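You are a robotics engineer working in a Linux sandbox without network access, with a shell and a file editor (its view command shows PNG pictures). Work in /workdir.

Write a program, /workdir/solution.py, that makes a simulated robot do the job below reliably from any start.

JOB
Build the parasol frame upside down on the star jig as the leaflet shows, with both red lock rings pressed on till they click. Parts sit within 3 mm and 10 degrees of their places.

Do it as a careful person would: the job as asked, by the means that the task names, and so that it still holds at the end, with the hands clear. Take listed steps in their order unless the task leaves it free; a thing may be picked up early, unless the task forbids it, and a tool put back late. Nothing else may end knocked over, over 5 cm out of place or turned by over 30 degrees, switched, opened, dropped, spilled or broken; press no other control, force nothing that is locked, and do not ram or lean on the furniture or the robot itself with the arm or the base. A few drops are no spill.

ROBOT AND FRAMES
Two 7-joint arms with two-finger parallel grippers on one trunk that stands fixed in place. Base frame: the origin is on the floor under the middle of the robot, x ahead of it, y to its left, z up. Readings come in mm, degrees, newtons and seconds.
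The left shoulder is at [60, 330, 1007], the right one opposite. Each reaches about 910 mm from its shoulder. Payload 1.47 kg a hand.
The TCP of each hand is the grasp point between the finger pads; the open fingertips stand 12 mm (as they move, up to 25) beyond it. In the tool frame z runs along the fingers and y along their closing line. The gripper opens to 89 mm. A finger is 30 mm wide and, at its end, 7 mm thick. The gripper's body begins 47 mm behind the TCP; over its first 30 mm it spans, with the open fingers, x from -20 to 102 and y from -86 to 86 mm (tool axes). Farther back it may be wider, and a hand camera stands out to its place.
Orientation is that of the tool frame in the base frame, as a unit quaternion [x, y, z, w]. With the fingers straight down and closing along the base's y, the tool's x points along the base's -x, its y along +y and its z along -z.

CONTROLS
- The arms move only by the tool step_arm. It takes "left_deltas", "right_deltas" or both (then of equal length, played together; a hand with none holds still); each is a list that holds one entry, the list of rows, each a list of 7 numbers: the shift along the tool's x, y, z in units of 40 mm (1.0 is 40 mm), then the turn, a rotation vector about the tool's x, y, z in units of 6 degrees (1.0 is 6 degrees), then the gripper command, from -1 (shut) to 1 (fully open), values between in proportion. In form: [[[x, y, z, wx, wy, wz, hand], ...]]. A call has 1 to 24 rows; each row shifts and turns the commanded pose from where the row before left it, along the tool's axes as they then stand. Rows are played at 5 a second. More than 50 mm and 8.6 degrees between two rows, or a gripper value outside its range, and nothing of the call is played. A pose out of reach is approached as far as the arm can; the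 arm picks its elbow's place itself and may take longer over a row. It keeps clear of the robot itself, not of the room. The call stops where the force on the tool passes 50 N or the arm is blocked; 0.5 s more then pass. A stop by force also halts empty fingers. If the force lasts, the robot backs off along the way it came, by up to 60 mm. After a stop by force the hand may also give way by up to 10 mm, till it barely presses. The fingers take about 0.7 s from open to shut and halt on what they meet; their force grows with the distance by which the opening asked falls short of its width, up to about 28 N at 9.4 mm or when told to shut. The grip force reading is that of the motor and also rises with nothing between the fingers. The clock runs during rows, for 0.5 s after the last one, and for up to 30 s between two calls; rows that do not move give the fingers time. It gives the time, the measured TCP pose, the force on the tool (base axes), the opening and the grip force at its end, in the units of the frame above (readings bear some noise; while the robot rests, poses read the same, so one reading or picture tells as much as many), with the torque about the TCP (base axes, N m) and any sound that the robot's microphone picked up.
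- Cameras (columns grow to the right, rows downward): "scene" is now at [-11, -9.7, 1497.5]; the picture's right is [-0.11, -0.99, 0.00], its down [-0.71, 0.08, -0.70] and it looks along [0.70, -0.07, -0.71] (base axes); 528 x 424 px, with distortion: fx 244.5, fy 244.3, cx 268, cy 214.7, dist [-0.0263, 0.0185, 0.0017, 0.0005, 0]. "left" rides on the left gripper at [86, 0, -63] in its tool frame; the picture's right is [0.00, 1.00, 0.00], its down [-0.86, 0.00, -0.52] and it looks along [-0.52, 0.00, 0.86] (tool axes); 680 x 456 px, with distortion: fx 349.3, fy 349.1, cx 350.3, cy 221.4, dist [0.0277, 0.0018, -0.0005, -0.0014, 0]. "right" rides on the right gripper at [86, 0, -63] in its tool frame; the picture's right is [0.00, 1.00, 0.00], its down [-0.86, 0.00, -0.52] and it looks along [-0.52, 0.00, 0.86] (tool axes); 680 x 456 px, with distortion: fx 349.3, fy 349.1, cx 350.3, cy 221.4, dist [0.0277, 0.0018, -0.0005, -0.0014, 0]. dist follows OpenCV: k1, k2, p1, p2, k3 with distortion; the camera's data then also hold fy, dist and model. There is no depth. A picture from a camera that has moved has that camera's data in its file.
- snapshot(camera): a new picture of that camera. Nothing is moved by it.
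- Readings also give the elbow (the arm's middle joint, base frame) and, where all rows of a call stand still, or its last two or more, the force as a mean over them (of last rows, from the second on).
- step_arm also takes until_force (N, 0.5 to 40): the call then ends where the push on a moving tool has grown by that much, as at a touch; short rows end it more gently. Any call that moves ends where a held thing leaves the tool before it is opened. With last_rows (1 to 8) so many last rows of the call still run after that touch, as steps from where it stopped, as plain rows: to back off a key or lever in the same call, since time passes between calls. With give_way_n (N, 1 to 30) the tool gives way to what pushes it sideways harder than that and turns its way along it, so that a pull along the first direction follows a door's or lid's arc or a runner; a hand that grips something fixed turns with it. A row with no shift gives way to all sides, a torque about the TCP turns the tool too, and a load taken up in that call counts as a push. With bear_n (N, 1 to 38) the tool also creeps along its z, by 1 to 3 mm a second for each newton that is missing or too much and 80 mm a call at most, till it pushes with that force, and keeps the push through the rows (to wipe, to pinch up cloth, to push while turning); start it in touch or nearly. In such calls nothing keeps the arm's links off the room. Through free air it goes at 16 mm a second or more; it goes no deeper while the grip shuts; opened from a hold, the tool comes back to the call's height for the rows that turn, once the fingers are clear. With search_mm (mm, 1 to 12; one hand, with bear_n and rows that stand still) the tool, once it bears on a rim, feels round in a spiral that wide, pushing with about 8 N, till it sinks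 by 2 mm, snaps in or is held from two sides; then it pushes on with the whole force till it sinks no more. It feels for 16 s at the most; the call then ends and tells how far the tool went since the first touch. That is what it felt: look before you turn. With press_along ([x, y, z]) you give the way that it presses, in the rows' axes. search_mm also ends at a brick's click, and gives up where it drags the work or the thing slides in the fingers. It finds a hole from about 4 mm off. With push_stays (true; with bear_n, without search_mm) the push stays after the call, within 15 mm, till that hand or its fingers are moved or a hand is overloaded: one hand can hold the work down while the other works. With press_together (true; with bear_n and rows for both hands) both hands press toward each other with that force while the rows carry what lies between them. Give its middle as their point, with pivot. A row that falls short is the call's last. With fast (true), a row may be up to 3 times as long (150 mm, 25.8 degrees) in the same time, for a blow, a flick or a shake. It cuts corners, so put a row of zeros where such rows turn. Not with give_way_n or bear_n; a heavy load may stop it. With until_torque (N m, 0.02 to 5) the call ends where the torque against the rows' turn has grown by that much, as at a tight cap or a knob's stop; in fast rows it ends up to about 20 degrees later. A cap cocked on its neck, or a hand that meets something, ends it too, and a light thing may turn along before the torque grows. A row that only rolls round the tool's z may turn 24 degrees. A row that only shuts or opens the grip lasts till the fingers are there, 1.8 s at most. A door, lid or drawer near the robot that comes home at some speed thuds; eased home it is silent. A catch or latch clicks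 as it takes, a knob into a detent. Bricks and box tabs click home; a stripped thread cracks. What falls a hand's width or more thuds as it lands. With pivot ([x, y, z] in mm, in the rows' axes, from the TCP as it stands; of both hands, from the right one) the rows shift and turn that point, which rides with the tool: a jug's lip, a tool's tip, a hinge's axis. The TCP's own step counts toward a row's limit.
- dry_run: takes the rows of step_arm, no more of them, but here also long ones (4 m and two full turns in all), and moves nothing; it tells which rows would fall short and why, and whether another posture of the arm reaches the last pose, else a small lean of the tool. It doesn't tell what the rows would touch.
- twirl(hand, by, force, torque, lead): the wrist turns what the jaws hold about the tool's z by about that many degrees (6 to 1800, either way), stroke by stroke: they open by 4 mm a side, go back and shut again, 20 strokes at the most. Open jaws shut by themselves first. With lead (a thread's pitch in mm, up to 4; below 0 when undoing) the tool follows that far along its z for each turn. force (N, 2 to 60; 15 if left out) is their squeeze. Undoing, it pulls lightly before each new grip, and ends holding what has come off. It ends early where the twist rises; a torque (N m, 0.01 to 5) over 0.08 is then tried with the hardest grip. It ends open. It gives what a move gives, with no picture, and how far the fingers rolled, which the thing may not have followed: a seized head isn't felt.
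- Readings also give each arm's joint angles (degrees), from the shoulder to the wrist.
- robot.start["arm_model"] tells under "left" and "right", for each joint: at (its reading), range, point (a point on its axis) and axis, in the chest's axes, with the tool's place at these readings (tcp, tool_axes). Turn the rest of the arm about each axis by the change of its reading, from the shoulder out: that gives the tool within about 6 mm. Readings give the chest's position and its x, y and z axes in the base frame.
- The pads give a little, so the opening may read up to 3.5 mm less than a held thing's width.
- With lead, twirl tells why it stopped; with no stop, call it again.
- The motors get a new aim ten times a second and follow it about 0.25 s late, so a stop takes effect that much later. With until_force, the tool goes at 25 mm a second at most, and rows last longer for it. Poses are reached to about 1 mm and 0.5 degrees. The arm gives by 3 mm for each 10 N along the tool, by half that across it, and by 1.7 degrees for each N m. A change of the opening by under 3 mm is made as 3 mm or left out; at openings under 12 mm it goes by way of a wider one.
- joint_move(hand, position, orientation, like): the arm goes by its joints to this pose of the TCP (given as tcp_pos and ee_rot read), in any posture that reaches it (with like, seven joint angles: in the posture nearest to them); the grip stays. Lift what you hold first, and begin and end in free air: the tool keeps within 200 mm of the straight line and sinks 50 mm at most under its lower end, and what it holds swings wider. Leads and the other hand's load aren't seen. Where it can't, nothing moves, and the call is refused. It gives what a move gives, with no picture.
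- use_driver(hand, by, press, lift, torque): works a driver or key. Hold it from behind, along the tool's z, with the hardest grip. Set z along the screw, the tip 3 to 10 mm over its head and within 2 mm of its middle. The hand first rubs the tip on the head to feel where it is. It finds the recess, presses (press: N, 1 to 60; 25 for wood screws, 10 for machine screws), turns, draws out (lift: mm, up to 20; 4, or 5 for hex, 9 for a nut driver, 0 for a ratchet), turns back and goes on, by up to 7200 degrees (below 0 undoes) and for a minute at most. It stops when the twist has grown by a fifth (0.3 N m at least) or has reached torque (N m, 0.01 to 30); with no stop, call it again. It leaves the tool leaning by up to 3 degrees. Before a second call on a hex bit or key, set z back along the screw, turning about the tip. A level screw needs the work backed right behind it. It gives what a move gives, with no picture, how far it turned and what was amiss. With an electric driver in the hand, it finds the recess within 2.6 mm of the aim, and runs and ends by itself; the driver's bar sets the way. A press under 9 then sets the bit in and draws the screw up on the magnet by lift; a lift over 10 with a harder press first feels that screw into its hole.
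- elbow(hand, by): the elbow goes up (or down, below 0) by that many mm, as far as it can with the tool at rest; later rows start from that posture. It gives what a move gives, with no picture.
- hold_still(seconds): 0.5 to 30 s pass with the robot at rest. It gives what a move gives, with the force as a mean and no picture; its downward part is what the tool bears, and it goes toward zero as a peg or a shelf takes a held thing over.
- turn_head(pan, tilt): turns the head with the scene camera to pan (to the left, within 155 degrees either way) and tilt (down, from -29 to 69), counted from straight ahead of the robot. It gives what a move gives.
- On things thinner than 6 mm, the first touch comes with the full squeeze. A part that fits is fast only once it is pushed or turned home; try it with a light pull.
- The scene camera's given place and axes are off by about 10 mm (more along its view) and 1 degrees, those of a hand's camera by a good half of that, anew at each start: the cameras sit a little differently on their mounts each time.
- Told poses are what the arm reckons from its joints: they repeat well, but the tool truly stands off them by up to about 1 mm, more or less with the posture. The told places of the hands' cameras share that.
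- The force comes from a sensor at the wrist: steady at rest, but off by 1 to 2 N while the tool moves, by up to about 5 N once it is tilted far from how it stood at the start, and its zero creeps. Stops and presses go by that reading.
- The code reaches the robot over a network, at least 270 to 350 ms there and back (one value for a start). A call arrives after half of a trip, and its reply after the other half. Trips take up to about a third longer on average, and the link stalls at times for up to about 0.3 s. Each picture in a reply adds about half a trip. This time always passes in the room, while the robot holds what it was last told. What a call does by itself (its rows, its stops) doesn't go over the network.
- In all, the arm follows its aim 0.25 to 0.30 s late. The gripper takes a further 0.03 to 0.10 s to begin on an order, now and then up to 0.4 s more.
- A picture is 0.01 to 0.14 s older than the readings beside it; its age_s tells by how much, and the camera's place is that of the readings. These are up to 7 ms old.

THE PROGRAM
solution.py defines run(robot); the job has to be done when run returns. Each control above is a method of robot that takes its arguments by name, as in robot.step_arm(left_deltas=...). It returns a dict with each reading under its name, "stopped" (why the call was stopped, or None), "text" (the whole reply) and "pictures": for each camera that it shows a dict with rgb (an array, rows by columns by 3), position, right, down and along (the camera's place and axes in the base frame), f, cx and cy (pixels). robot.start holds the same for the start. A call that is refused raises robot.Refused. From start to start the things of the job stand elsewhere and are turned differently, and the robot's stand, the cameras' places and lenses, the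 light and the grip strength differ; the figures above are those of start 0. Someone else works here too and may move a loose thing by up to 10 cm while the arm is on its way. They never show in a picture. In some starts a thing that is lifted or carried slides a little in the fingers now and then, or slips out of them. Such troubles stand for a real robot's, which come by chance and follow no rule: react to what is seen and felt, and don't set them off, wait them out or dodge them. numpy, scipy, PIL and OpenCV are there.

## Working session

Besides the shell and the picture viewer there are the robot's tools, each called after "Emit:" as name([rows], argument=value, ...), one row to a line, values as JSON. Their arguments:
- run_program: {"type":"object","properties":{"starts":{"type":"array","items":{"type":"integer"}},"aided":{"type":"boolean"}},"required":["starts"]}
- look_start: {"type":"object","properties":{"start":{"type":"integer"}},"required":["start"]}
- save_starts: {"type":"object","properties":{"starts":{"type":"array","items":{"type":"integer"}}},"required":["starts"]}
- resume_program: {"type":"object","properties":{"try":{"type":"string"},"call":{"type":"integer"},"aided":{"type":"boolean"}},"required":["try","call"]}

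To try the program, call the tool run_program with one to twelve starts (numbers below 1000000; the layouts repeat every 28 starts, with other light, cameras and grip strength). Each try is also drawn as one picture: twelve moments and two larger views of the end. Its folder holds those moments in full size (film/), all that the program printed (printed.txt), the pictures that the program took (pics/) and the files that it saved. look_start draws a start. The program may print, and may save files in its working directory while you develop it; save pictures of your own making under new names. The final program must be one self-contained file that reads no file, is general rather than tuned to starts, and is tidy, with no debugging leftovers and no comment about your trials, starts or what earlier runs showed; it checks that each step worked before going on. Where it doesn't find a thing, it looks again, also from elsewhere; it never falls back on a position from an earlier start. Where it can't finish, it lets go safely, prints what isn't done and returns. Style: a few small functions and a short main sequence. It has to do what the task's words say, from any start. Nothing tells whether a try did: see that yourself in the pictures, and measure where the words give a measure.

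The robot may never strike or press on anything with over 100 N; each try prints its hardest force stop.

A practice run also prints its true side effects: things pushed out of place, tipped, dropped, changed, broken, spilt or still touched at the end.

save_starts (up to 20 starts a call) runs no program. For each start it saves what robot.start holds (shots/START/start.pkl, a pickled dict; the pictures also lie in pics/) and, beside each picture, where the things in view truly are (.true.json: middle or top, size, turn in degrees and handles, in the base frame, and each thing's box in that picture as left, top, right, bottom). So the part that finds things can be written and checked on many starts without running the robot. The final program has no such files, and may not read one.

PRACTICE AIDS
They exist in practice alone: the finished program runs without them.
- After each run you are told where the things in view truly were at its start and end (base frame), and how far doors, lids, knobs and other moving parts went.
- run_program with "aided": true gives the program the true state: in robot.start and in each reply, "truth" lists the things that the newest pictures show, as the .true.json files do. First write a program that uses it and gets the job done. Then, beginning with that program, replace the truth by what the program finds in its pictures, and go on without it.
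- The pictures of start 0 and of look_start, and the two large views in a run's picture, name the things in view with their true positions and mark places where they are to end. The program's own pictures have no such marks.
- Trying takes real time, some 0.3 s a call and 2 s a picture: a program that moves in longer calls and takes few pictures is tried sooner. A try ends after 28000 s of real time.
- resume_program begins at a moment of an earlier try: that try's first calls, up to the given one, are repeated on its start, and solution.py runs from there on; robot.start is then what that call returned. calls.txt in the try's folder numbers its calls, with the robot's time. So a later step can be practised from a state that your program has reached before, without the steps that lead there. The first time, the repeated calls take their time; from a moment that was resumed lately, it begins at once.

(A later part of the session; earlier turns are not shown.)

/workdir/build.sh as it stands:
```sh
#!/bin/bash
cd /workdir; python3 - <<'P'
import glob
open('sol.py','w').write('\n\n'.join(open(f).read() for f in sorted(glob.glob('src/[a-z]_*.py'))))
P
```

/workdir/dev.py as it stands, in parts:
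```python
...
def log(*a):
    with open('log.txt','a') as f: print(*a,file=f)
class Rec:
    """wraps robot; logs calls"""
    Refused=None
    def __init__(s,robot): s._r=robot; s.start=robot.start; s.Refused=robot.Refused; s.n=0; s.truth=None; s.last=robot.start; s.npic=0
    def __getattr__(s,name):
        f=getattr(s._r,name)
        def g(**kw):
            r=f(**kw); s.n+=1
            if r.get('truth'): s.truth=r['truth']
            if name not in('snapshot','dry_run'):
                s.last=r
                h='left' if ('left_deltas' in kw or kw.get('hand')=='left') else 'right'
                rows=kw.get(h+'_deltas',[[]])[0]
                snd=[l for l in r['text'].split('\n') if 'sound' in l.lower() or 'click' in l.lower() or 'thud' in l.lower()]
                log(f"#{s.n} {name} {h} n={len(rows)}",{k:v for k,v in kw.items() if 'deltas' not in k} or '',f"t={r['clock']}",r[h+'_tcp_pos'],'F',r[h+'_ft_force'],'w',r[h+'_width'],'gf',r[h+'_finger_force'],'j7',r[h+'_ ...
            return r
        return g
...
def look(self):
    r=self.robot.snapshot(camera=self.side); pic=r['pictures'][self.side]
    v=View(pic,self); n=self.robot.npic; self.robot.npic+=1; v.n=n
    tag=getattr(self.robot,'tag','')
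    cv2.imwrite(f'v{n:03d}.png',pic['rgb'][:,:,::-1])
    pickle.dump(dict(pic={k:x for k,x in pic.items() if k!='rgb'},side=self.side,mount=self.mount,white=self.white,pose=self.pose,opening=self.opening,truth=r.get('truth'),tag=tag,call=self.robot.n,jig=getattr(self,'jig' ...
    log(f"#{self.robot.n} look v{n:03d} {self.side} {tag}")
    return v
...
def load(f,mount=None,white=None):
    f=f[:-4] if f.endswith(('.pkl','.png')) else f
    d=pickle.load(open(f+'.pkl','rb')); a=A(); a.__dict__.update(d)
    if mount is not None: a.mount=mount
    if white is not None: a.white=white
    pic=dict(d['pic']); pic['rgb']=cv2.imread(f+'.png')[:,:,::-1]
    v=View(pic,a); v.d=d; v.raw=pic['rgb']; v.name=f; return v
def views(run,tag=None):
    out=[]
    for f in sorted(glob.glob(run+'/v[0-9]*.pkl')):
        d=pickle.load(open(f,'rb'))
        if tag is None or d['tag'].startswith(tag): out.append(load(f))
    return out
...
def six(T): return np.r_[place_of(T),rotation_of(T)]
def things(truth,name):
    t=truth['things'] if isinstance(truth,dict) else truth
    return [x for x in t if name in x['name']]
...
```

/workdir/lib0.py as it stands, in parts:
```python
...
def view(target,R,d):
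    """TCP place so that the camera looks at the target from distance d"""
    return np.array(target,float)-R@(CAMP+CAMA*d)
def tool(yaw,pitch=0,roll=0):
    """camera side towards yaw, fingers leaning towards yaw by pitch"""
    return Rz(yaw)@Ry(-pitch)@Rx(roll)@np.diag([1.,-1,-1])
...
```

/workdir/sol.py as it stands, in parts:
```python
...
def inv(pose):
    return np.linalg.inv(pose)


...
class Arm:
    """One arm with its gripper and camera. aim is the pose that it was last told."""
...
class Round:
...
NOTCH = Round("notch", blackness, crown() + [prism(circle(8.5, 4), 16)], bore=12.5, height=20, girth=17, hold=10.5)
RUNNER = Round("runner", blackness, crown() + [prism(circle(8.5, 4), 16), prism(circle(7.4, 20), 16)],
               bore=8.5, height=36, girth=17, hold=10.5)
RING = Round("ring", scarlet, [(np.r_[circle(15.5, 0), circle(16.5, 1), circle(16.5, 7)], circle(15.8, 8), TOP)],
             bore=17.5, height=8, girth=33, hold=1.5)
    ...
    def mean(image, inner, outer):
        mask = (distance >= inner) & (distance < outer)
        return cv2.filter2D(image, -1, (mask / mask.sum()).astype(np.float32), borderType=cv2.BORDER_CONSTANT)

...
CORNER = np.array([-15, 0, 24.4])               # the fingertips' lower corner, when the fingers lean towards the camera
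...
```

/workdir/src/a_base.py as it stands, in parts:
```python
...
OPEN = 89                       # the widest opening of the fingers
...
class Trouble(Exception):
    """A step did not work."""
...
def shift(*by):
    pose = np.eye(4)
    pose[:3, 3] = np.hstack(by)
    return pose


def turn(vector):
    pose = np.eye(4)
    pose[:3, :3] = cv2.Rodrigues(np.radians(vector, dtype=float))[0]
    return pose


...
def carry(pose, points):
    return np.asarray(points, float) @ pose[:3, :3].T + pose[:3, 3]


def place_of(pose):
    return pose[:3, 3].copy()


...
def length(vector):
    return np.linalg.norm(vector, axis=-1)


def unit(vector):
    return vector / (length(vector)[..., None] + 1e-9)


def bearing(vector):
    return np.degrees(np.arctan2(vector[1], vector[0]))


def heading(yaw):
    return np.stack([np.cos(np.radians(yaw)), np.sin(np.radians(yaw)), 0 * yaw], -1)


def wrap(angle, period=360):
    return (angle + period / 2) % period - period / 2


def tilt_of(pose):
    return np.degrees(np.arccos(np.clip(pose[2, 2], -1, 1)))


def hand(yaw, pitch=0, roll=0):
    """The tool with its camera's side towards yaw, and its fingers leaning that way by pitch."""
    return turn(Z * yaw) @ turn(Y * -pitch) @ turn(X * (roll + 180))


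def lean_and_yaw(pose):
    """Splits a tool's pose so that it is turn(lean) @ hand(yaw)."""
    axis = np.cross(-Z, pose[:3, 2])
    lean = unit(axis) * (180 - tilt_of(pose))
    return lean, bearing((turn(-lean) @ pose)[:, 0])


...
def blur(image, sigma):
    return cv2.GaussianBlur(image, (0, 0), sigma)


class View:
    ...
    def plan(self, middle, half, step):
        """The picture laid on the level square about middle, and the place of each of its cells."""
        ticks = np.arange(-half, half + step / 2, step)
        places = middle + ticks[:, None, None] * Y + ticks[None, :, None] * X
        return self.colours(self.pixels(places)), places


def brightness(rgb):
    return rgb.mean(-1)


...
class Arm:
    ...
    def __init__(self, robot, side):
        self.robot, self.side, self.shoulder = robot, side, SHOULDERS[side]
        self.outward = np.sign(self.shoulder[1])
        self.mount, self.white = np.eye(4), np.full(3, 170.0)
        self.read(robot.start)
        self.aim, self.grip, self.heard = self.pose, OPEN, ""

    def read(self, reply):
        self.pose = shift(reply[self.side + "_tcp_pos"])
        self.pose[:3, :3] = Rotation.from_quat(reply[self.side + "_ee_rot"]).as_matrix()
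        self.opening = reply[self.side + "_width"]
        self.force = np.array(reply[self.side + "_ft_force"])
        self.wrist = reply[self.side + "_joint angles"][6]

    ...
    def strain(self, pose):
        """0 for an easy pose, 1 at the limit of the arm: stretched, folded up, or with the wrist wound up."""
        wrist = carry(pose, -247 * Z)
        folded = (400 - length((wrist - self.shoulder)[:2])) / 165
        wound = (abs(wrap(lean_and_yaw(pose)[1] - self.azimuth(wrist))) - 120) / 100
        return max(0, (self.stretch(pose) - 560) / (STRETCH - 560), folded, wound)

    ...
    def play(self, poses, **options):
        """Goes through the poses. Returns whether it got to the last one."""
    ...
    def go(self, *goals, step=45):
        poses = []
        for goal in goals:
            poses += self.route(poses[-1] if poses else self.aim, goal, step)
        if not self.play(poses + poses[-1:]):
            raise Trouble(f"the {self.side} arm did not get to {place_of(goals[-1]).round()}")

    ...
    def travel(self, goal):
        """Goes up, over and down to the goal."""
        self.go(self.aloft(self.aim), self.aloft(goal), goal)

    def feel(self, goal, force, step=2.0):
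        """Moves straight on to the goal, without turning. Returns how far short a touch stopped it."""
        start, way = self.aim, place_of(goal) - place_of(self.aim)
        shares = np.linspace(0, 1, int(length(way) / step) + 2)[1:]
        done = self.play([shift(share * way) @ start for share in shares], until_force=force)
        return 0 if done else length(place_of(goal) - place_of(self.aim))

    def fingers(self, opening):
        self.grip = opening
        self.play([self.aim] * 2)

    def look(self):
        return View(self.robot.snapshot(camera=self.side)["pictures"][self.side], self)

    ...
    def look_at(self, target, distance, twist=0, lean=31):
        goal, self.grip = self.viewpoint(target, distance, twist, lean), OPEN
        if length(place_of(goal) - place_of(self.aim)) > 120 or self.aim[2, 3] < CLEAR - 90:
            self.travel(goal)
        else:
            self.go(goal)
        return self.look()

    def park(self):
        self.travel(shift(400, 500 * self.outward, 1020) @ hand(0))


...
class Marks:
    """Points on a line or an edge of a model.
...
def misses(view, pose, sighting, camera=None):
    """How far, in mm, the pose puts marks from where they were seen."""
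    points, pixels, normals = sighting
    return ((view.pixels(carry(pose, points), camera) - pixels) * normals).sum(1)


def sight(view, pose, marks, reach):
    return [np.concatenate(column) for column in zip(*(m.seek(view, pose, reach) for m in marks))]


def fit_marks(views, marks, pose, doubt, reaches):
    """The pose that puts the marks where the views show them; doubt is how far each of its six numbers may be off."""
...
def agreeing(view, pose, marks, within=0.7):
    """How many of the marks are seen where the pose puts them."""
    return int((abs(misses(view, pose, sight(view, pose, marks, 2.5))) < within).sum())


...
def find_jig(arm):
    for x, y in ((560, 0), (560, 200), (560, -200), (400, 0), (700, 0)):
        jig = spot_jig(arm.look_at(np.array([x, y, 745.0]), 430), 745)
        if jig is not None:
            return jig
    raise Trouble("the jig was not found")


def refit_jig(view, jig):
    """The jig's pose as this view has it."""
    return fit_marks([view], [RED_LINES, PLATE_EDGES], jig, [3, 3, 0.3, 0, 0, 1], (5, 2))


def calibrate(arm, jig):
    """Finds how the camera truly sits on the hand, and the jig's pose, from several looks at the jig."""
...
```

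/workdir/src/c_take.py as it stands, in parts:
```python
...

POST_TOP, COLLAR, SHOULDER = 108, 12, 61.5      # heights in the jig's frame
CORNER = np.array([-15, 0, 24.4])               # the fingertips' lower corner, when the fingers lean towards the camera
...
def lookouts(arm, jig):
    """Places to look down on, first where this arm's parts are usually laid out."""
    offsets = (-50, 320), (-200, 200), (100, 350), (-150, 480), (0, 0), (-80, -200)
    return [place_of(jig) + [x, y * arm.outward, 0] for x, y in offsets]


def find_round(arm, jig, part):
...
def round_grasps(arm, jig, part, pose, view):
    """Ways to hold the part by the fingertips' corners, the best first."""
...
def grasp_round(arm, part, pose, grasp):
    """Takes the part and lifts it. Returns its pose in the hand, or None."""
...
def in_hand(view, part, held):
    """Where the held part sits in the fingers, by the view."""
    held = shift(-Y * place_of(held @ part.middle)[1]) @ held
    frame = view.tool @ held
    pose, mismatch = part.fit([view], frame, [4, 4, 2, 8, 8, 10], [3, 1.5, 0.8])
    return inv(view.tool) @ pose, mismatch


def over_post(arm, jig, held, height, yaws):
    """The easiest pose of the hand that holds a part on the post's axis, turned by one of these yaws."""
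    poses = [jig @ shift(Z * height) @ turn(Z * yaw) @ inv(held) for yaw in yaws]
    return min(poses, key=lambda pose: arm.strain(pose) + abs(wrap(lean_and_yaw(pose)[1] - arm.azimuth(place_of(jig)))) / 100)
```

View /workdir/pics/a.png

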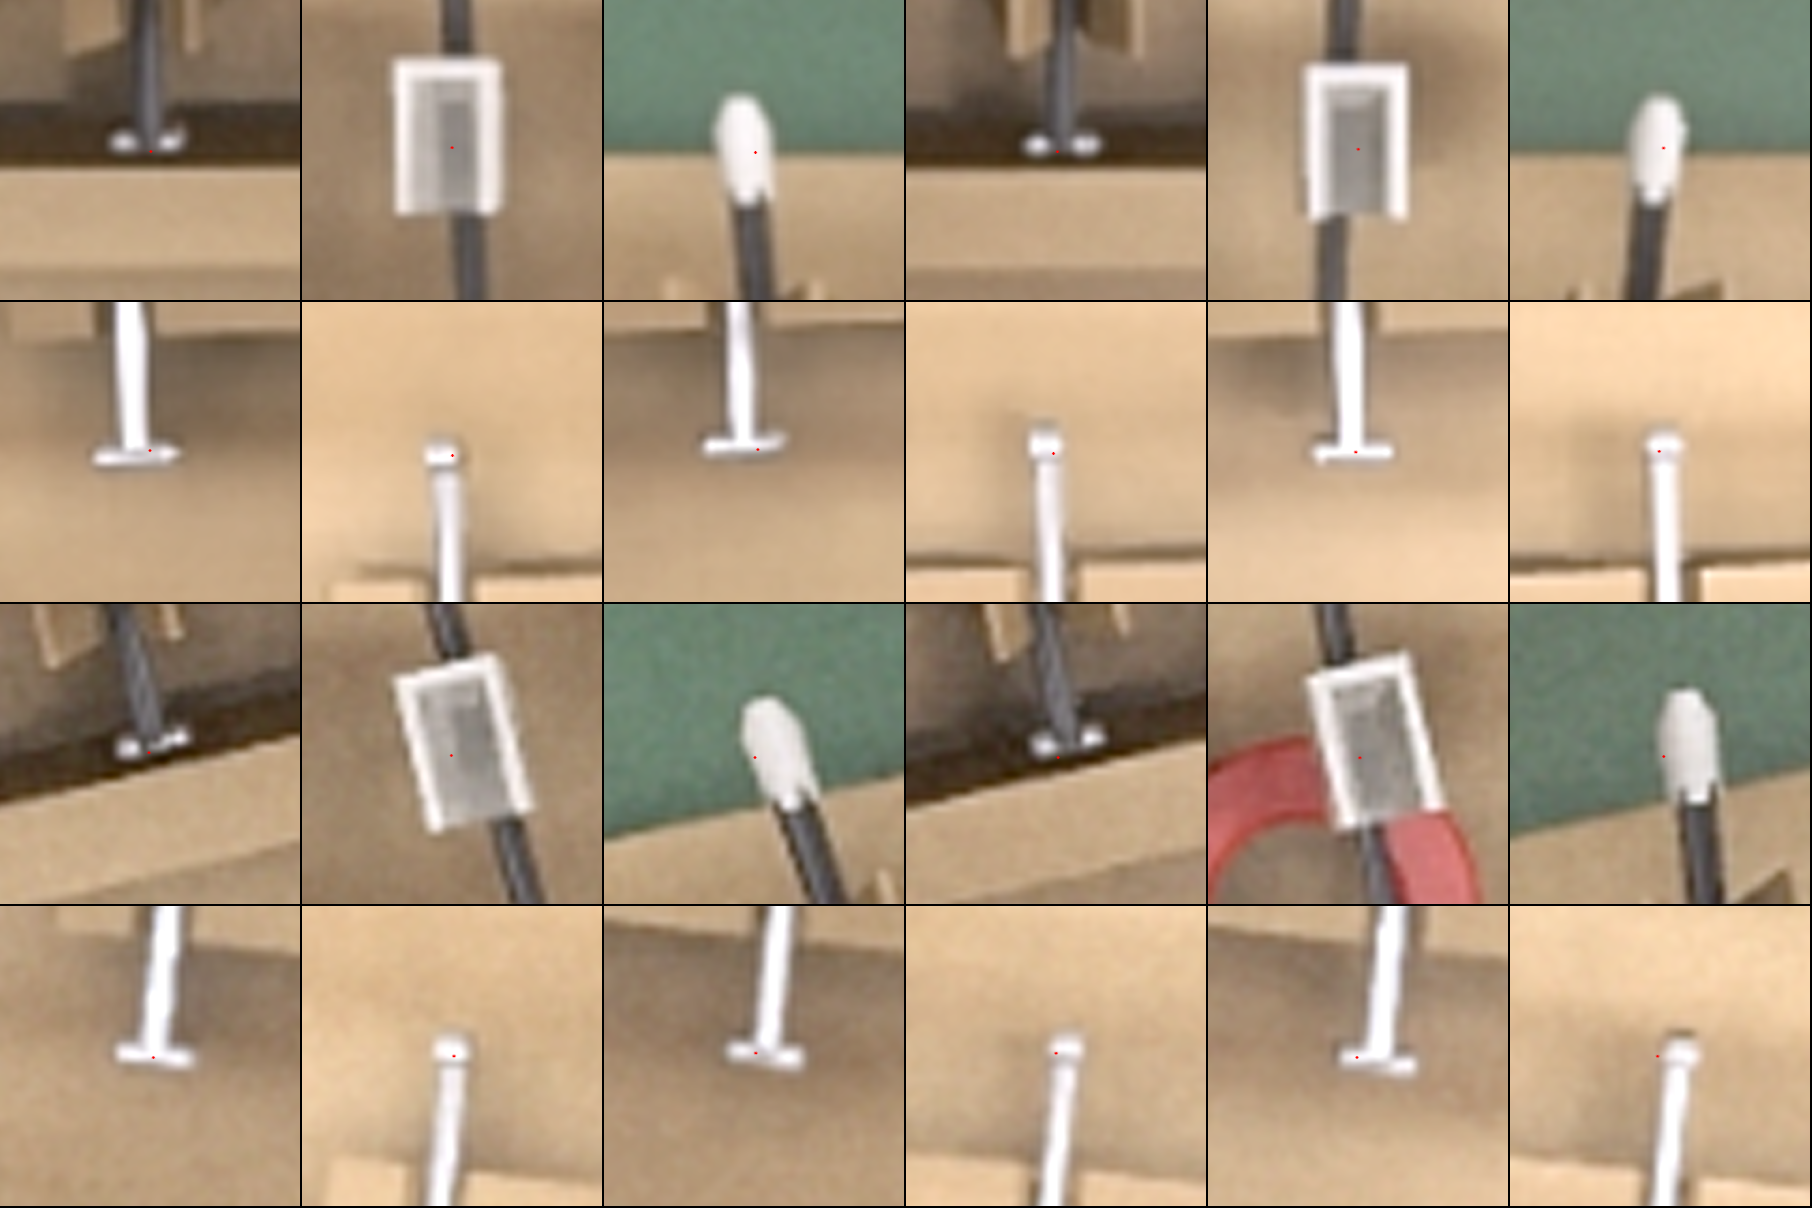

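```bash
cd /workdir && ls shots | tr '\n' ' '; ls shots/0 shots/0/pics; cat > src/d_rods.py <<'E'
# ---------------------------------------------------------------- seeing ribs and stretchers

def darkness(rgb):
    return -np.log(brightness(rgb) + 0.15)


def paleness(rgb):
    """High on white and silver, and nothing on wood, lit or not."""
    return rgb[..., 2] - 0.6 * rgb[..., 0]


def along_rib(x):
    """Points on the middle line of a rib."""
    return np.stack([x, 0 * x, x ** 2 / 455], -1)


class Rod:
    """A rib or a stretcher. Its frame lies in its T-pin, with x along it and y along the pin, as it rests in its rack."""

    def __init__(self, name, shaft, ends, middle, rest, profile, girth):
        self.name, self.shaft, self.ends, self.marks = name, shaft, ends, [shaft] + ends
        self.middle, self.rest, self.profile, self.girth = np.array(middle), rest, profile, girth


def profile(*spans):
    """Weights along a rod, from its middle outward: (from, to, their sum)."""
    x = abs(np.arange(-60, 61))
    return np.float32([sum(weight * ((x >= a) & (x < b)) / (2 * (b - a)) for a, b, weight in spans)])


SHAFT = np.r_[22:68:4.0, 90:143:4.0]
PIN = Marks([(0, -2.5, 0), (0, 2.5, 0)], Y, X, paleness, 0.05, width=1.6, run=0.5)
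RIB = Rod("rib", Marks(along_rib(SHAFT), unit(along_rib(SHAFT + 1) - along_rib(SHAFT)), Y, darkness, 0.15, width=3),
          [PIN, Marks(along_rib(np.array([70.7, 147.0])), Y, -X, brightness, 0.2, run=0.5),
           Marks(along_rib(np.array([83.7])), Y, X, brightness, 0.2, run=0.5)],
          middle=(77.2, 0, 17), rest=13.9, profile=profile((10, 50, 1), (0, 4, -1)), girth=8.4)
STRETCHER = Rod("stretcher", Marks(X * np.arange(6, 78, 3)[:, None], X, Y, paleness, 0.05, width=2.4),
                [PIN, Marks(84.7 * X, Y, X, paleness, 0.08, run=0.5)],
                middle=(42, 0, 0), rest=15.2, profile=profile((0, 41, 1), (46, 60, -1)), girth=2.4)


def spot_rods(view, part, level):
    """Rough poses, either way round, of lines that look like the part with its pin at this level."""
    below = np.r_[view.camera[:2, 3], level + part.middle[2]]
    shade = blur(part.shaft.shade(view.plan(below, 280, 1)[0]), 0.7)
    spots = []
    for yaw in range(0, 180, 3):
        turned = cv2.warpAffine(shade, cv2.getRotationMatrix2D((280, 280), yaw, 1), shade.shape)
        ridge = np.nan_to_num(turned - np.maximum(np.roll(turned, 4, 0), np.roll(turned, -4, 0))) / part.shaft.least
        score = cv2.filter2D(np.clip(ridge - 0.5, 0, 1.5) / 1.5, -1, part.profile)
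        for row, column in np.argwhere((score > 0.55) & (score == cv2.dilate(score, np.ones((9, 41))))):
            spots.append((score[row, column], yaw, shift(below) @ turn(Z * yaw) @ shift(column - 280, row - 280, 0)))
    poses = []
    for *_, pose in sorted(spots, key=lambda spot: -spot[0]):
        if all(length(place_of(pose) - place_of(other)) > 15 for other in poses):
            poses.append(pose)
    return [[pose @ turn(Z * way) @ shift(-part.middle) for way in (0, 180)] for pose in poses]


def match(view, part, pose):
    """The share of the part's shaft, and of its ends, that the view shows at this pose."""
    return (agreeing(view, pose, [part.shaft]) / len(part.shaft.points),
            agreeing(view, pose, part.ends, 1.2) / sum(len(marks.points) for marks in part.ends))


def find_rods(view, part, level):
    """The poses of the parts of this kind that rest in the view."""
    found = []
    for ways in spot_rods(view, part, level):
        poses = [fit_marks([view], part.marks, pose, [4, 4, 0, 0, 0, 6], (7, 4, 2)) for pose in ways]
        pose = max(poses, key=lambda pose: sum(match(view, part, pose)))
        if min(match(view, part, pose)) > 0.55:
            found.append(pose)
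    return found
E
./build.sh; cat > t_rod.py <<'E'
from dev import *
import sys
for part,name,off,side in ((RIB,'rib',-76.5,'left'),(STRETCHER,'stretcher',-42,'right')):
  E=[]
  for r in sorted(glob.glob('runs/011_start*'))+['runs/010_start23','runs/010_start27']:
    for v in views(r,sys.argv[1]):
        if v.d['side']!=side: continue
        t0=time.time(); n=len(spot_rods(v,part,745.8+part.rest)); P=find_rods(v,part,745.8+part.rest); dt=time.time()-t0
        tr=[shift(t['centre'][:2],745.8+part.rest)@turn(Z*t['yaw'])@shift(off*X) for t in things(v.d['truth'],name)]
        e=[]
        for p in P:
            d=min((six(inv(T@shift(-off*X))@p@shift(-off*X)) for T in tr),key=lambda d:length(d[:2])); e.append(d[[0,1,5]])
        E+=e
        print(r[5:],name,n,len(P),len(tr),'%.1fs'%dt,np.mean(e,0) if e else '',np.std(e,0) if e else '',np.min([match(v,part,p) for p in P],0) if P else '')
  print(np.median(E,0),np.std(E,0))
E
python3 t_rod.py rack
```

```text
0 1 10 11 12 13 14 15 16 17 18 19 2 20 21 22 23 24 25 26 27 3 4 5 6 7 8 9 shots/0:
pics
start.pkl

shots/0/pics:
000_left.json
000_left.png
000_left.true.json
000_right.json
000_right.png
000_right.true.json
000_scene.json
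000_scene.png
000_scene.true.json
011_start10 rib 14 6 7 1.5s [ 1.81 -0.78 -0.12] [0.39 0.37 0.04] [0.88 1.  ]
011_start13 rib 15 5 6 1.4s [ 0.92 -1.26 -0.31] [0.2  0.26 0.08] [0.69 1.  ]
011_start15 rib 12 6 6 1.4s [0.46 0.84 0.39] [0.3  0.28 0.05] [0.88 1.  ]
011_start16 rib 12 6 6 1.4s [ 0.25  0.4  -0.45] [0.39 0.34 0.05] [0.85 1.  ]
011_start18 rib 12 6 6 1.4s [ 0.89 -0.61  0.01] [0.23 0.27 0.04] [0.88 1.  ]
011_start19 rib 12 6 6 1.4s [-0.4   0.29 -0.31] [0.13 0.63 0.07] [0.88 1.  ]
011_start2 rib 13 6 6 1.4s [0.71 0.44 0.27] [0.28 0.24 0.07] [0.88 1.  ]
011_start24 rib 13 5 6 1.4s [1.23 0.01 0.36] [0.03 0.42 0.09] [0.85 1.  ]
011_start6 rib 14 6 6 1.4s [ 0.8  -1.22 -0.68] [0.31 0.05 0.05] [0.81 1.  ]
011_start8 rib 11 6 6 1.3s [ 0.66 -0.92  0.05] [0.06 0.16 0.03] [0.85 1.  ]
010_start23 rib 11 5 6 1.2s [-0.23 -1.18 -0.02] [0.22 0.51 0.08] [0.85 1.  ]
010_start27 rib 12 6 6 1.3s [-0.38 -0.05 -0.98] [0.31 0.28 0.1 ] [0.88 1.  ]
[ 0.65 -0.32 -0.08] [0.69 0.79 0.41]
011_start10 stretcher 12 6 6 1.2s [ 1.49  1.73 -0.19] [0.28 0.75 0.03] [1. 1.]
011_start13 stretcher 6 6 6 1.0s [-0.03 -1.06 -0.08] [0.19 0.63 0.02] [1. 1.]
011_start15 stretcher 11 6 6 1.2s [-0.55 -0.43 -0.39] [0.32 0.33 0.01] [1. 1.]
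011_start16 stretcher 11 6 6 1.1s [0.5  0.4  0.51] [0.27 0.45 0.02] [1. 1.]
011_start18 stretcher 7 6 6 0.9s [ 0.07 -0.35 -0.31] [0.32 0.41 0.04] [1. 1.]
011_start19 stretcher 6 6 6 0.9s [ 0.84 -0.71 -0.17] [0.42 0.81 0.02] [1. 1.]
011_start2 stretcher 8 6 6 1.0s [ 0.04  0.58 -0.44] [0.32 0.45 0.02] [1. 1.]
011_start24 stretcher 14 6 6 1.2s [0.03 0.09 0.23] [0.29 0.67 0.03] [1. 1.]
011_start8 stretcher 12 6 6 1.3s [ 0.24 -0.51 -0.14] [0.29 0.29 0.03] [1. 1.]
010_start23 stretcher 7 6 6 1.0s [-0.44 -0.6  -0.  ] [0.07 0.47 0.03] [1. 1.]
010_start27 stretcher 13 6 6 1.2s [-0.35 -0.17  0.03] [0.32 0.34 0.04] [1.   0.67]
[ 0.07 -0.17 -0.13] [0.64 0.91 0.27]
```

```bash
cd /workdir && cat > t2.py <<'E'
from dev import *
import collections
for part,name,off,side in ((RIB,'rib',-76.5,'left'),(STRETCHER,'stretcher',-42,'right')):
  E=collections.defaultdict(list)
  for r in sorted(glob.glob('runs/011_start*'))+['runs/010_start23','runs/010_start27']:
    for v in views(r,'rack'):
        if v.d['side']!=side: continue
        for p in find_rods(v,part,745.8+part.rest):
            s=sight(v,p,part.marks,2.5); m=misses(v,p,s)
            for q,e in zip(s[0],m): E[tuple(q.round(1))].append(e)
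        cam=carry(inv(p),place_of(v.camera))
  print(cam)
  for k in sorted(E): print(np.array(k),len(E[k]),'%.2f %.2f'%(np.median(E[k]),np.std(E[k])),end=' | ')
  print()
import pickle
for s in range(28):
    T=json.load(open(f'shots/{s}/pics/000_scene.true.json')); T=T['things'] if isinstance(T,dict) else T
    j=[t for t in T if 'jig' in t['name']][0]
    print(s,j['centre'][:2],j['yaw'],end=' ; ')
E
python3 t2.py
```

```text
[ 78.07 -15.29 274.23]
[ 0.  -2.5  0. ] 69 -0.04 0.07 | [0.  2.5 0. ] 69 -0.04 0.07 | [22.   0.   1.1] 6 -2.15 0.08 | [26.   0.   1.5] 50 -0.11 0.18 | [30.  0.  2.] 69 -0.02 0.13 | [34.   0.   2.5] 69 -0.02 0.11 | [38.   0.   3.2] 69 -0.00 0.07 | [42.   0.   3.9] 69 0.01 0.08 | [46.   0.   4.7] 69 0.04 0.07 | [50.   0.   5.5] 69 0.02 0.07 | [54.   0.   6.4] 68 0.01 0.06 | [58.   0.   7.4] 68 0.02 0.07 | [62.   0.   8.4] 67 0.01 0.09 | [66.   0.   9.6] 67 0.01 0.11 | [70.7  0.  11. ] 69 -0.72 0.23 | [83.7  0.  15.4] 69 -0.34 0.18 | [90.   0.  17.8] 69 0.03 0.12 | [94.   0.  19.4] 69 0.01 0.06 | [98.   0.  21.1] 69 0.01 0.05 | [102.    0.   22.9] 69 0.01 0.07 | [106.    0.   24.7] 69 0.00 0.07 | [110.    0.   26.6] 69 0.01 0.06 | [114.    0.   28.6] 69 -0.01 0.07 | [118.    0.   30.6] 69 0.00 0.07 | [122.    0.   32.7] 69 -0.02 0.11 | [126.    0.   34.9] 58 -0.03 0.24 | [130.    0.   37.1] 67 -0.16 0.37 | [134.    0.   39.5] 69 0.19 1.12 | [138.    0.   41.9] 69 0.41 0.77 | [142.    0.   44.3] 69 -0.03 0.18 | [147.    0.   47.5] 69 -0.19 0.25 | 
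[ 44.5  -65.71 245.1 ]
[ 0.  -2.5  0. ] 66 -0.05 0.07 | [0.  2.5 0. ] 66 -0.06 0.07 | [6. 0. 0.] 66 0.01 0.04 | [9. 0. 0.] 66 0.00 0.03 | [12.  0.  0.] 66 -0.01 0.05 | [15.  0.  0.] 66 -0.00 0.04 | [18.  0.  0.] 66 -0.01 0.03 | [21.  0.  0.] 66 -0.00 0.03 | [24.  0.  0.] 66 0.00 0.04 | [27.  0.  0.] 66 -0.00 0.03 | [30.  0.  0.] 66 -0.01 0.04 | [33.  0.  0.] 66 -0.01 0.04 | [36.  0.  0.] 66 -0.01 0.04 | [39.  0.  0.] 66 -0.01 0.05 | [42.  0.  0.] 66 0.00 0.04 | [45.  0.  0.] 66 0.01 0.03 | [48.  0.  0.] 66 0.00 0.03 | [51.  0.  0.] 66 0.02 0.03 | [54.  0.  0.] 66 0.02 0.03 | [57.  0.  0.] 66 0.01 0.03 | [60.  0.  0.] 66 0.00 0.03 | [63.  0.  0.] 66 0.00 0.03 | [66.  0.  0.] 66 -0.01 0.03 | [69.  0.  0.] 66 -0.03 0.04 | [72.  0.  0.] 66 -0.01 0.04 | [75.  0.  0.] 66 0.02 0.03 | [84.7  0.   0. ] 66 0.52 0.30 | 
0 [615.0, -65.0] -90.0 ; 1 [565.0, -65.0] -90.0 ; 2 [665.0, 35.0] -90.0 ; 3 [565.0, -115.0] -90.0 ; 4 [515.0, -65.0] -90.0 ; 5 [446.0, 35.0] 98.0 ; 6 [515.0, -15.0] -90.0 ; 7 [615.0, -65.0] -90.0 ; 8 [515.0, -15.0] -90.0 ; 9 [665.0, -65.0] -90.0 ; 10 [665.0, -65.0] -90.0 ; 11 [577.0, -9.0] -172.0 ; 12 [565.0, 35.0] -90.0 ; 13 [415.0, -15.0] -90.0 ; 14 [615.0, 85.0] -90.0 ; 15 [565.0, 35.0] -90.0 ; 16 [615.0, -115.0] -90.0 ; 17 [665.0, -15.0] -90.0 ; 18 [665.0, -115.0] -90.0 ; 19 [565.0, 85.0] -90.0 ; 20 [615.0, -65.0] -90.0 ; 21 [565.0, -15.0] -90.0 ; 22 [615.0, -15.0] -90.0 ; 23 [715.0, -15.0] -90.0 ; 24 [615.0, -15.0] -90.0 ; 25 [615.0, -15.0] -90.0 ; 26 [565.0, 35.0] -90.0 ; 27 [665.0, 85.0] -90.0 ; 
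```

```bash
cd /workdir && python3 - <<'E'
import re
s=open('src/d_rods.py').read()
s=s.replace("np.r_[22:68:4.0, 90:143:4.0]","np.r_[26:68:4.0, 90:143:4.0]").replace("[70.7, 147.0]","[70.0, 146.8]").replace("[83.7]","[84.0]").replace("84.7 * X","84.2 * X")
open('src/d_rods.py','w').write(s)
E
./build.sh; cat > t_plan.py <<'E'
from dev import *
HAND_BOXES=np.array([[(-22,-52,-77),(102,52,-47)],[(-30,-52,-160),(30,52,-77)],[(-56,-17,-115),(-33,17,-78)],[(-15,-20,-47),(15,20,24.4)]])
def clearance(pose,points):
    p=carry(inv(pose),points)[:,None]
    return length(np.maximum(HAND_BOXES[:,0]-p,p-HAND_BOXES[:,1]).clip(0)).min()
class Rb: start={s+k:v for s in('left','right') for k,v in {'_tcp_pos':[0,0,0],'_ee_rot':[0,1,0,0],'_width':0,'_ft_force':[0,0,0],'_joint angles':[0]*7}.items()}
L,R=Arm(Rb,'left'),Arm(Rb,'right')
for s in range(28):
    T=json.load(open(f'shots/{s}/pics/000_scene.true.json')); T=T['things'] if isinstance(T,dict) else T
    j=[t for t in T if 'jig' in t['name']][0]
    jig=shift(j['centre'][:2],745.8)@turn(Z*j['yaw'])
    post=carry(jig,Z*np.arange(108,60,-8)[:,None])
    out=[]
    for arm,name in ((L,'rib'),(R,'stretcher')):
        rest=shift(j['centre'][0]+(-66 if name=='rib' else -20),j['centre'][1]+(285 if name=='rib' else -330),760)
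        o=[]
        for k in range(6):
            best=None
            if name=='rib': opts=itertools.product(range(-15,21,5),(0,6,12,18,24),(0,-5,5))
            else: opts=itertools.product(range(20,51,5),(0,),(0,-5,5,-10,10))
            for p,b,r in opts:
                if name=='rib': tool=shift(77.2,0,17)@hand(0,p)@shift(11,0,-21.5); seat=jig@turn(Z*60*k)@shift(11,0,19)
                else: tool=shift(38,0,-8)@hand(0,p)@shift(-CORNER); seat=jig@turn(Z*60*k)@shift(11,0,66.5)@turn(Y*23)
                place=seat@turn(Y*-b)@turn(X*r)@tool
                st=max(arm.strain(rest@tool),arm.strain(shift(Z*70)@rest@tool),arm.strain(place),arm.strain(shift(Z*20)@place)); c=clearance(place,post)-4
                cost=100*(st>0.95)+100*(c<4)+st**2+b/10+abs(r)/4+abs(p-(0 if name=='rib' else 35))/40
                if best is None or cost<best[0]: best=(cost,p,b,r,st,c)
            o.append(('!' if best[0]>99 else '')+'%d/%d/%d'%best[1:4]+('(%.2f)'%best[4] if best[4]>.8 else ''))
        out.append(' '.join(o))
    print(s,j['centre'][:2],' | '.join(out))
E
python3 t_plan.py
```

```text
0 [615.0, -65.0] 20/0/0 20/0/0 20/0/0 0/0/0 0/0/0 0/0/0 | 35/0/0 35/0/0 35/0/0 35/0/0 35/0/0 35/0/0
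1 [565.0, -65.0] 15/0/0 20/0/0 5/0/0 0/0/0 0/0/0 0/0/0 | 35/0/0 35/0/0 35/0/0 35/0/0 35/0/0 35/0/0
2 [665.0, 35.0] 20/0/0 20/0/0 20/0/0 0/0/0 0/0/0 0/0/0 | 20/0/0 45/0/0 45/0/0 45/0/0 20/0/0 30/0/0
3 [565.0, -115.0] 20/0/0 20/0/0 15/0/0 0/0/0 0/0/0 0/0/0 | 35/0/0 35/0/0 35/0/0 35/0/0 35/0/0 35/0/0
4 [515.0, -65.0] 5/0/0 10/0/0 0/0/0 0/0/0 0/0/0 0/0/0 | 35/0/0 35/0/0 35/0/0 35/0/0 35/0/0 35/0/0
5 [446.0, 35.0] 0/0/0 0/0/0 0/0/0 0/0/0 0/0/0 0/0/0 | 20/0/0 20/0/0 25/0/0 20/0/0 20/0/0 20/0/0
6 [515.0, -15.0] 0/0/0 5/0/0 0/0/0 0/0/0 0/0/0 0/0/0 | 35/0/0 35/0/0 35/0/0 35/0/0 35/0/0 35/0/0
7 [615.0, -65.0] 20/0/0 20/0/0 20/0/0 0/0/0 0/0/0 0/0/0 | 35/0/0 35/0/0 35/0/0 35/0/0 35/0/0 35/0/0
8 [515.0, -15.0] 0/0/0 5/0/0 0/0/0 0/0/0 0/0/0 0/0/0 | 35/0/0 35/0/0 35/0/0 35/0/0 35/0/0 35/0/0
9 [665.0, -65.0] 15/12/0(0.91) 15/12/0(0.81) 15/12/0(0.93) 0/0/0 0/0/0 0/0/0 | 35/0/0 35/0/0 35/0/0 35/0/0 35/0/0 35/0/0
10 [665.0, -65.0] 15/12/0(0.91) 15/12/0(0.81) 15/12/0(0.93) 0/0/0 0/0/0 0/0/0 | 35/0/0 35/0/0 35/0/0 35/0/0 35/0/0 35/0/0
11 [577.0, -9.0] 0/0/0 0/0/0 15/0/0 10/0/0 0/0/0 0/0/0 | 35/0/0 35/0/0 35/0/0 35/0/0 35/0/0 35/0/0
12 [565.0, 35.0] 0/0/0 5/0/0 0/0/0 0/0/0 0/0/0 0/0/0 | 35/0/0 35/0/0 35/0/0 35/0/0 35/0/0 35/0/0
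13 [415.0, -15.0] 0/0/0 0/0/0 0/0/0 0/0/0 0/0/0 0/0/0 | 20/0/0 20/0/0 20/0/0 20/0/0 20/0/0 20/0/0
14 [615.0, 85.0] 0/0/0 10/0/0 5/0/0 0/0/0 0/0/0 0/0/0 | 25/0/0 40/0/0 45/0/0 45/0/0 30/0/0 30/0/0
15 [565.0, 35.0] 0/0/0 5/0/0 0/0/0 0/0/0 0/0/0 0/0/0 | 35/0/0 35/0/0 35/0/0 35/0/0 35/0/0 35/0/0
16 [615.0, -115.0] 15/12/0 15/12/0 15/6/0(0.95) 0/0/0 0/0/0 0/0/0 | 35/0/0 35/0/0 35/0/0 35/0/0 35/0/0 35/0/0
17 [665.0, -15.0] 20/0/0(0.81) 20/0/0(0.88) 20/0/0(0.81) 0/0/0 0/0/0 0/0/0 | 30/0/0 40/0/0 40/0/0 40/0/0 30/0/0 35/0/0
18 [665.0, -115.0] 20/18/0(0.93) 20/18/0 20/12/-5(0.94) -5/0/0 0/0/0 -10/0/0(0.87) | 35/0/0 35/0/0 35/0/0 35/0/0 35/0/0 35/0/0
19 [565.0, 85.0] 0/0/0 0/0/0 0/0/0 0/0/0 0/0/0 0/0/0 | 35/0/0 35/0/0 35/0/0 35/0/0 35/0/0 35/0/0
20 [615.0, -65.0] 20/0/0 20/0/0 20/0/0 0/0/0 0/0/0 0/0/0 | 35/0/0 35/0/0 35/0/0 35/0/0 35/0/0 35/0/0
21 [565.0, -15.0] 5/0/0 15/0/0 0/0/0 0/0/0 0/0/0 0/0/0 | 35/0/0 35/0/0 35/0/0 35/0/0 35/0/0 35/0/0
22 [615.0, -15.0] 15/0/0 20/0/0 15/0/0 0/0/0 0/0/0 0/0/0 | 35/0/0 35/0/0 35/0/0 35/0/0 35/0/0 35/0/0
23 [715.0, -15.0] 20/18/0(0.90) 20/18/0 20/18/0(0.85) 0/0/0(0.81) 0/0/0 0/0/0 | 20/0/0(0.81) 45/0/0(0.85) 45/0/0 45/0/0(0.92) 20/0/0 25/0/0
24 [615.0, -15.0] 15/0/0 20/0/0 15/0/0 0/0/0 0/0/0 0/0/0 | 35/0/0 35/0/0 35/0/0 35/0/0 35/0/0 35/0/0
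25 [615.0, -15.0] 15/0/0 20/0/0 15/0/0 0/0/0 0/0/0 0/0/0 | 35/0/0 35/0/0 35/0/0 35/0/0 35/0/0 35/0/0
26 [565.0, 35.0] 0/0/0 5/0/0 0/0/0 0/0/0 0/0/0 0/0/0 | 35/0/0 35/0/0 35/0/0 35/0/0 35/0/0 35/0/0
27 [665.0, 85.0] 10/0/0 20/0/0 20/0/0 0/0/0 0/0/0 0/0/0 | 20/0/0 45/0/5(0.82) 45/0/0 45/0/0(0.93) 20/0/0(0.90) 20/0/0
```

```bash
cd /workdir && python3 - <<'E'
s=open('src/a_base.py').read()
s=s.replace("""        self.mount, self.white = np.eye(4), np.full(3, 170.0)
""","""        self.mount, self.white, self.jig = np.eye(4), np.full(3, 170.0), None
""")
s=s.replace("""    def fingers(self, opening):""","""    def press(self, force, **options):
        \"\"\"Pushes straight down with this force.\"\"\"
        self.play([self.aim] * 4, bear_n=force, press_along=(-self.aim[2, :3]).tolist(), **options)
        self.aim = self.pose

    def fingers(self, opening):""")
s=s.replace("[3, 3, 0.3, 0, 0, 1], (5, 2)","[3, 3, 0, 0, 0, 1], (5, 2)")
open('src/a_base.py','w').write(s)
s=open('src/c_take.py').read()
s=s.replace("108, 12, 61.5","108, 14, 61.5")
open('src/c_take.py','w').write(s)
E
cat > src/e_rods.py <<'E'
# ---------------------------------------------------------------- handling ribs and stretchers

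HAND_BOXES = np.array([[(-22, -52, -77), (102, 52, -47)], [(-30, -52, -160), (30, 52, -77)],
                       [(-56, -17, -115), (-33, 17, -78)], [(-15, -20, -47), (15, 20, 24.4)]])


def clearance(pose, points):
    """How near the hand in this pose comes to the points."""
    points = carry(inv(pose), points)[:, None]
    return length(np.maximum(HAND_BOXES[:, 0] - points, points - HAND_BOXES[:, 1]).clip(0)).min()


def seat(part, spoke):
    """A rod's place in the jig's frame."""
    height, slope = (COLLAR, 0) if part is RIB else (SHOULDER, 23)
    return turn(Z * 60 * spoke) @ shift(11, 0, height + 4.8) @ turn(Y * slope)


def rod_grip(arm, part, pose, spoke):
    """The easiest way to bring a rod to its seat: its pose in the hand, and how it is tilted when it is let go."""
    if part is RIB:
        grips = [(shift(RIB.middle) @ hand(0, pitch) @ shift(11, 0, -21.5), abs(pitch)) for pitch in range(-15, 21, 5)]
    else:
        grips = [(shift(38, 0, -8) @ hand(0, pitch) @ shift(-CORNER), abs(pitch - 30)) for pitch in range(20, 51, 5)]
    post, ways = carry(arm.jig, Z * np.arange(POST_TOP, 60, -8)[:, None]), []
    for (grip, lean), lift, roll in itertools.product(grips, range(0, 25, 6) if part is RIB else [0], (0, -5, 5)):
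        tilt = turn(Y * -lift) @ turn(X * roll)
        place = arm.jig @ seat(part, spoke) @ tilt @ grip
        strain = max(map(arm.strain, (pose @ grip, shift(Z * 70) @ pose @ grip, place, shift(Z * 20) @ place)))
        if strain < 0.97 and clearance(place, post) > 8:
            ways.append((strain ** 2 + lift / 10 + abs(roll) / 4 + lean / 40, inv(grip), tilt))
    if not ways:
        raise Trouble(f"the {part.name}'s place is out of reach")
    return min(ways, key=lambda way: way[0])[1:]


def find_rod(arm, part):
    """The pose of a rod that rests in its rack."""
    for lookout in lookouts(arm, arm.jig):
        level = arm.jig[2, 3] + part.rest
        rods = [pose for pose in find_rods(arm.look_at(lookout, 330), part, level) if length(place_of(pose - arm.jig)) > 100]
        if rods:
            return min(rods, key=lambda pose: length(place_of(pose - arm.jig)))
    raise Trouble(f"no {part.name} was found")


def grasp_rod(arm, part, pose, held):
    """Takes the rod and lifts it. Returns whether it is in the hand."""
    arm.grip = OPEN
    arm.travel(shift(Z * 45) @ pose @ inv(held))
    view = arm.look()
    pose = fit_marks([view], part.marks, pose, [4, 4, 0, 0, 0, 3], (7, 4, 2))
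    if min(match(view, part, pose)) < 0.55:
        return False
    arm.fingers(15)
    arm.go(shift(Z * 18) @ pose @ inv(held))
    if arm.feel(pose @ inv(held), 3, step=3) < 2:
        arm.fingers(0)
    arm.go(shift(Z * 70) @ arm.aim, step=20)
    return abs(arm.opening - part.girth) < 2
E
./build.sh; cat > solution.py <<'E'
import sys; sys.path.insert(0,'/workdir')
from dev import *
def tr(R,name,near=None):
    t=things(R.truth,name)
    if near is not None and t: t=[min(t,key=lambda t:length(np.array(t['centre'])-near))]
    return [(t['centre'],t['yaw'],t.get('tilt'),t['foot_top_z']) for t in t]
def mount(R,a,part,height,force):
    jig=a.jig; n=part.name
    R.tag='find '+n
    pose,vs=find_round(a,jig,part); log('pose',six(pose),tilt_of(pose))
    g=round_grasps(a,jig,part,pose,vs[-1])[0]; log('grasp',six(g),lean_and_yaw(g))
    R.tag='pre '+n; held=grasp_round(a,part,pose,g); log('held',six(held))
    yaws=range(0,360,10 if part is RING else 60)
    G=over_post(a,jig,held,POST_TOP+12,yaws); a.travel(G)
    R.tag='inhand '+n; v=a.look(); log(tr(R,n,place_of(G)))
    h2,e=in_hand(v,part,held); j2=refit_jig(v,jig); log('held d',six(inv(held)@h2),e,'jig d',six(inv(jig)@j2))
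    G=over_post(a,j2,h2,POST_TOP+6,yaws); a.go(G)
    goal=shift(Z*(height-3-POST_TOP-6))@G
    for k in range(3):
        short=a.feel(goal,6,step=3); print(n,'short %.1f'%short,a.force)
        if short<6 or part is RING and short<17: break
        a.press(10,search_mm=3); log(R.last['text'][:300]); goal=shift(a.aim[:2,3]-goal[:2,3],0)@goal
    if part is RING:
        a.heard=''
        a.press(force); log(R.last['text']); print('pressed',six(inv(j2)@a.pose@h2),'click' in a.heard)
    R.tag='down '+n; v=a.look(); log(tr(R,n,place_of(G)))
    a.fingers(part.girth+14)
    a.go(shift(-60*a.aim[:3,2])@a.aim); a.grip=OPEN
    R.tag='after '+n; v=a.look_at(carry(jig,Z*height),200,0,52); print(n,tr(R,n,place_of(jig)))
def rod(R,a,part,k):
    n=part.name; R.tag='find '+n
    pose=find_rod(a,part); held,tilt=rod_grip(a,part,pose,k)
    R.tag='pre '+n; ok=grasp_rod(a,part,pose,held); log('ok',ok,six(held))
    S=seat(part,k)@tilt
    out=heading(bearing((a.jig@S)[:,0]))
    a.travel(shift(Z*20+3*out)@a.jig@S@inv(held))
    R.tag='inhand %s %d'%(n,k); R.extra=dict(held=held,S=S); v=a.look(); log(tr(R,n,carry(a.jig@S,part.middle)))
    j2=refit_jig(v,a.jig); h2=held
    if part is RIB:
        h2=inv(v.tool)@fit_marks([v],part.marks,v.tool@held,[0,2,0,0,0,2],(4,2))
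    log('held d',six(inv(held)@h2),'jig d',six(inv(a.jig)@j2))
    G=j2@S@inv(h2)
    a.go(shift(Z*7+1.2*out)@G,step=10)
    short=a.feel(shift(Z*0)@G,2,step=1)
    R.tag='down %s %d'%(n,k); v=a.look(); log(tr(R,n,carry(a.jig@S,part.middle)))
    f=a.force
    a.fingers(16); a.go(shift(Z*40)@a.aim,step=20); a.fingers(OPEN)
    R.tag='after %s %d'%(n,k); v=a.look(); t=tr(R,n,carry(a.jig@S,part.middle))[0]
    print(n,k,ok,'%.1f'%short,carry(inv(a.jig@turn(Z*60*k)),t[0]).round(1),round(wrap(t[1]-bearing((a.jig@S)[:,0]))),t[2:])
def save(R,name,*arms):
    pickle.dump((R.n,[{k:v for k,v in a.__dict__.items() if k!='robot'} for a in arms]),open(name+'.ck','wb')); log('CHECK',name,R.n)
def run(robot):
    R=Rec(robot); L,Rt=Arm(R,'left'),Arm(R,'right')
    Rt.park(); R.tag='over'
    jig=find_jig(L)
    R.tag='cal'; L.jig=calibrate(L,jig)
    mount(R,L,NOTCH,COLLAR,0); save(R,'notch',L,Rt)
    for k in range(6): rod(R,L,RIB,k)
    save(R,'ribs',L,Rt)
    mount(R,L,RING,COLLAR+9,25); 
    L.park(); R.tag='cal'; Rt.jig=calibrate(Rt,L.jig); save(R,'ring',L,Rt)
    mount(R,Rt,RUNNER,SHOULDER,0); save(R,'runner',L,Rt)
    for k in range(6): rod(R,Rt,STRETCHER,k)
    save(R,'stretchers',L,Rt)
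    mount(R,Rt,RING,SHOULDER+9,25); Rt.park()
E
sed -i "s/jig=getattr(self,'jig',None))/jig=getattr(self,'jig',None),extra=getattr(self.robot,'extra',None))/" dev.py
```

```text
(no output)
```

Emit:
run_program(starts=[6], aided=true)

```text
start 6: the program crashed; ended at 16 s after 5 calls; force stops 0; side effects: none; picture: runs/013_start6/film.png
truly, at the start (base frame, mm): star jig middle [515.0, -15.0, 797.0], turned -90.0 degrees; wide notch middle [351.0, 327.0, 752.0], turned 131.0 degrees; wide runner middle [610.0, -281.0, 762.0], turned 48.0 degrees; curved rib middle [526.0, 357.0, 785.0], turned -5.0 degrees; silver stretcher middle [496.0, -232.0, 761.0], turned -6.0 degrees; curved rib middle [524.0, 331.0, 785.0], turned -5.0 degrees; silver stretcher middle [493.0, -258.0, 761.0], turned -6.0 degrees; curved rib middle [521.0, 305.0, 785.0], turned -5.0 degrees; silver stretcher middle [491.0, -283.0, 761.0], turned -6.0 degrees; curved rib middle [519.0, 279.0, 785.0], turned -5.0 degrees; silver stretcher middle [488.0, -309.0, 761.0], turned -6.0 degrees; curved rib middle [516.0, 253.0, 785.0], turned -5.0 degrees; silver stretcher middle [485.0, -335.0, 761.0], turned -6.0 degrees; curved rib middle [514.0, 227.0, 785.0], turned -5.0 degrees; silver stretcher middle [483.0, -361.0, 761.0], turned -6.0 degrees; red lock ring middle [392.0, 264.0, 753.0], turned -95.0 degrees
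truly, at the end (base frame, mm): star jig middle [515.0, -15.0, 797.0], turned -90.0 degrees; wide notch middle [351.0, 327.0, 752.0], turned 131.0 degrees; wide runner middle [610.0, -281.0, 762.0], turned 48.0 degrees; curved rib middle [526.0, 357.0, 785.0], turned -5.0 degrees; silver stretcher middle [496.0, -232.0, 761.0], turned -6.0 degrees; curved rib middle [524.0, 331.0, 785.0], turned -5.0 degrees; silver stretcher middle [493.0, -258.0, 761.0], turned -6.0 degrees; curved rib middle [521.0, 305.0, 785.0], turned -5.0 degrees; silver stretcher middle [491.0, -283.0, 761.0], turned -6.0 degrees; curved rib middle [519.0, 279.0, 785.0], turned -5.0 degrees; silver stretcher middle [488.0, -309.0, 761.0], turned -6.0 degrees; curved rib middle [516.0, 253.0, 785.0], turned -5.0 degrees; silver stretcher middle [485.0, -335.0, 761.0], turned -6.0 degrees; curved rib middle [514.0, 227.0, 785.0], turned -5.0 degrees; silver stretcher middle [483.0, -361.0, 761.0], turned -6.0 degrees; red lock ring middle [392.0, 264.0, 753.0], turned -95.0 degrees
Traceback (most recent call last):
  File "solution.py", line 55, in run
    jig=find_jig(L)
  File "/workdir/sol.py", line 407, in find_jig
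    jig = spot_jig(arm.look_at(np.array([x, y, 745.0]), 430), 745)
                   ~~~~~~~~~~~^^^^^^^^^^^^^^^^^^^^^^^^^^^^^^
  File "/workdir/sol.py", line 297, in look_at
    return self.look()
           ~~~~~~~~~^^
  File "/workdir/dev.py", line 34, in look
    pickle.dump(dict(pic={k:x for k,x in pic.items() if k!='rgb'},side=self.side,mount=self.mount,white=self.white,pose=self.pose,opening=self.opening,truth=r.get('truth'),tag=tag,call=self.robot.n,jig=getattr(self,'jig',None),extra=getattr(self.robot,'extra',None)),open(f'v{n:03d}.pkl','wb'))
    ~~~~~~~~~~~^^^^^^^^^^^^^^^^^^^^^^^^^^^^^^^^^^^^^^^^^^^^^^^^^^^^^^^^^^^^^^^^^^^^^^^^^^^^^^^^^^^^^^^^^^^^^^^^^^^^^^^^^^^^^^^^^^^^^^^^^^^^^^^^^^^^^^^^^^^^^^^^^^^^^^^^^^^^^^^^^^^^^^^^^^^^^^^^^^^^^^^^^^^^^^^^^^^^^^^^^^^^^^^^^^^^^^^^^^^^^^^^^^^^^^^^^^^^^^^^^^^^^^^^^^^^^^^^^^^^^^^^^^^^^^^^^^^^^^^
AttributeError: Can't get local object 'Rec.__getattr__.<locals>.g'
```

```bash
cd /workdir && sed -i "s/    Refused=None/    Refused=None; extra=None; tag=''/" dev.py && grep -n "extra=None" dev.py
```

```text
13:    Refused=None; extra=None; tag=''
```

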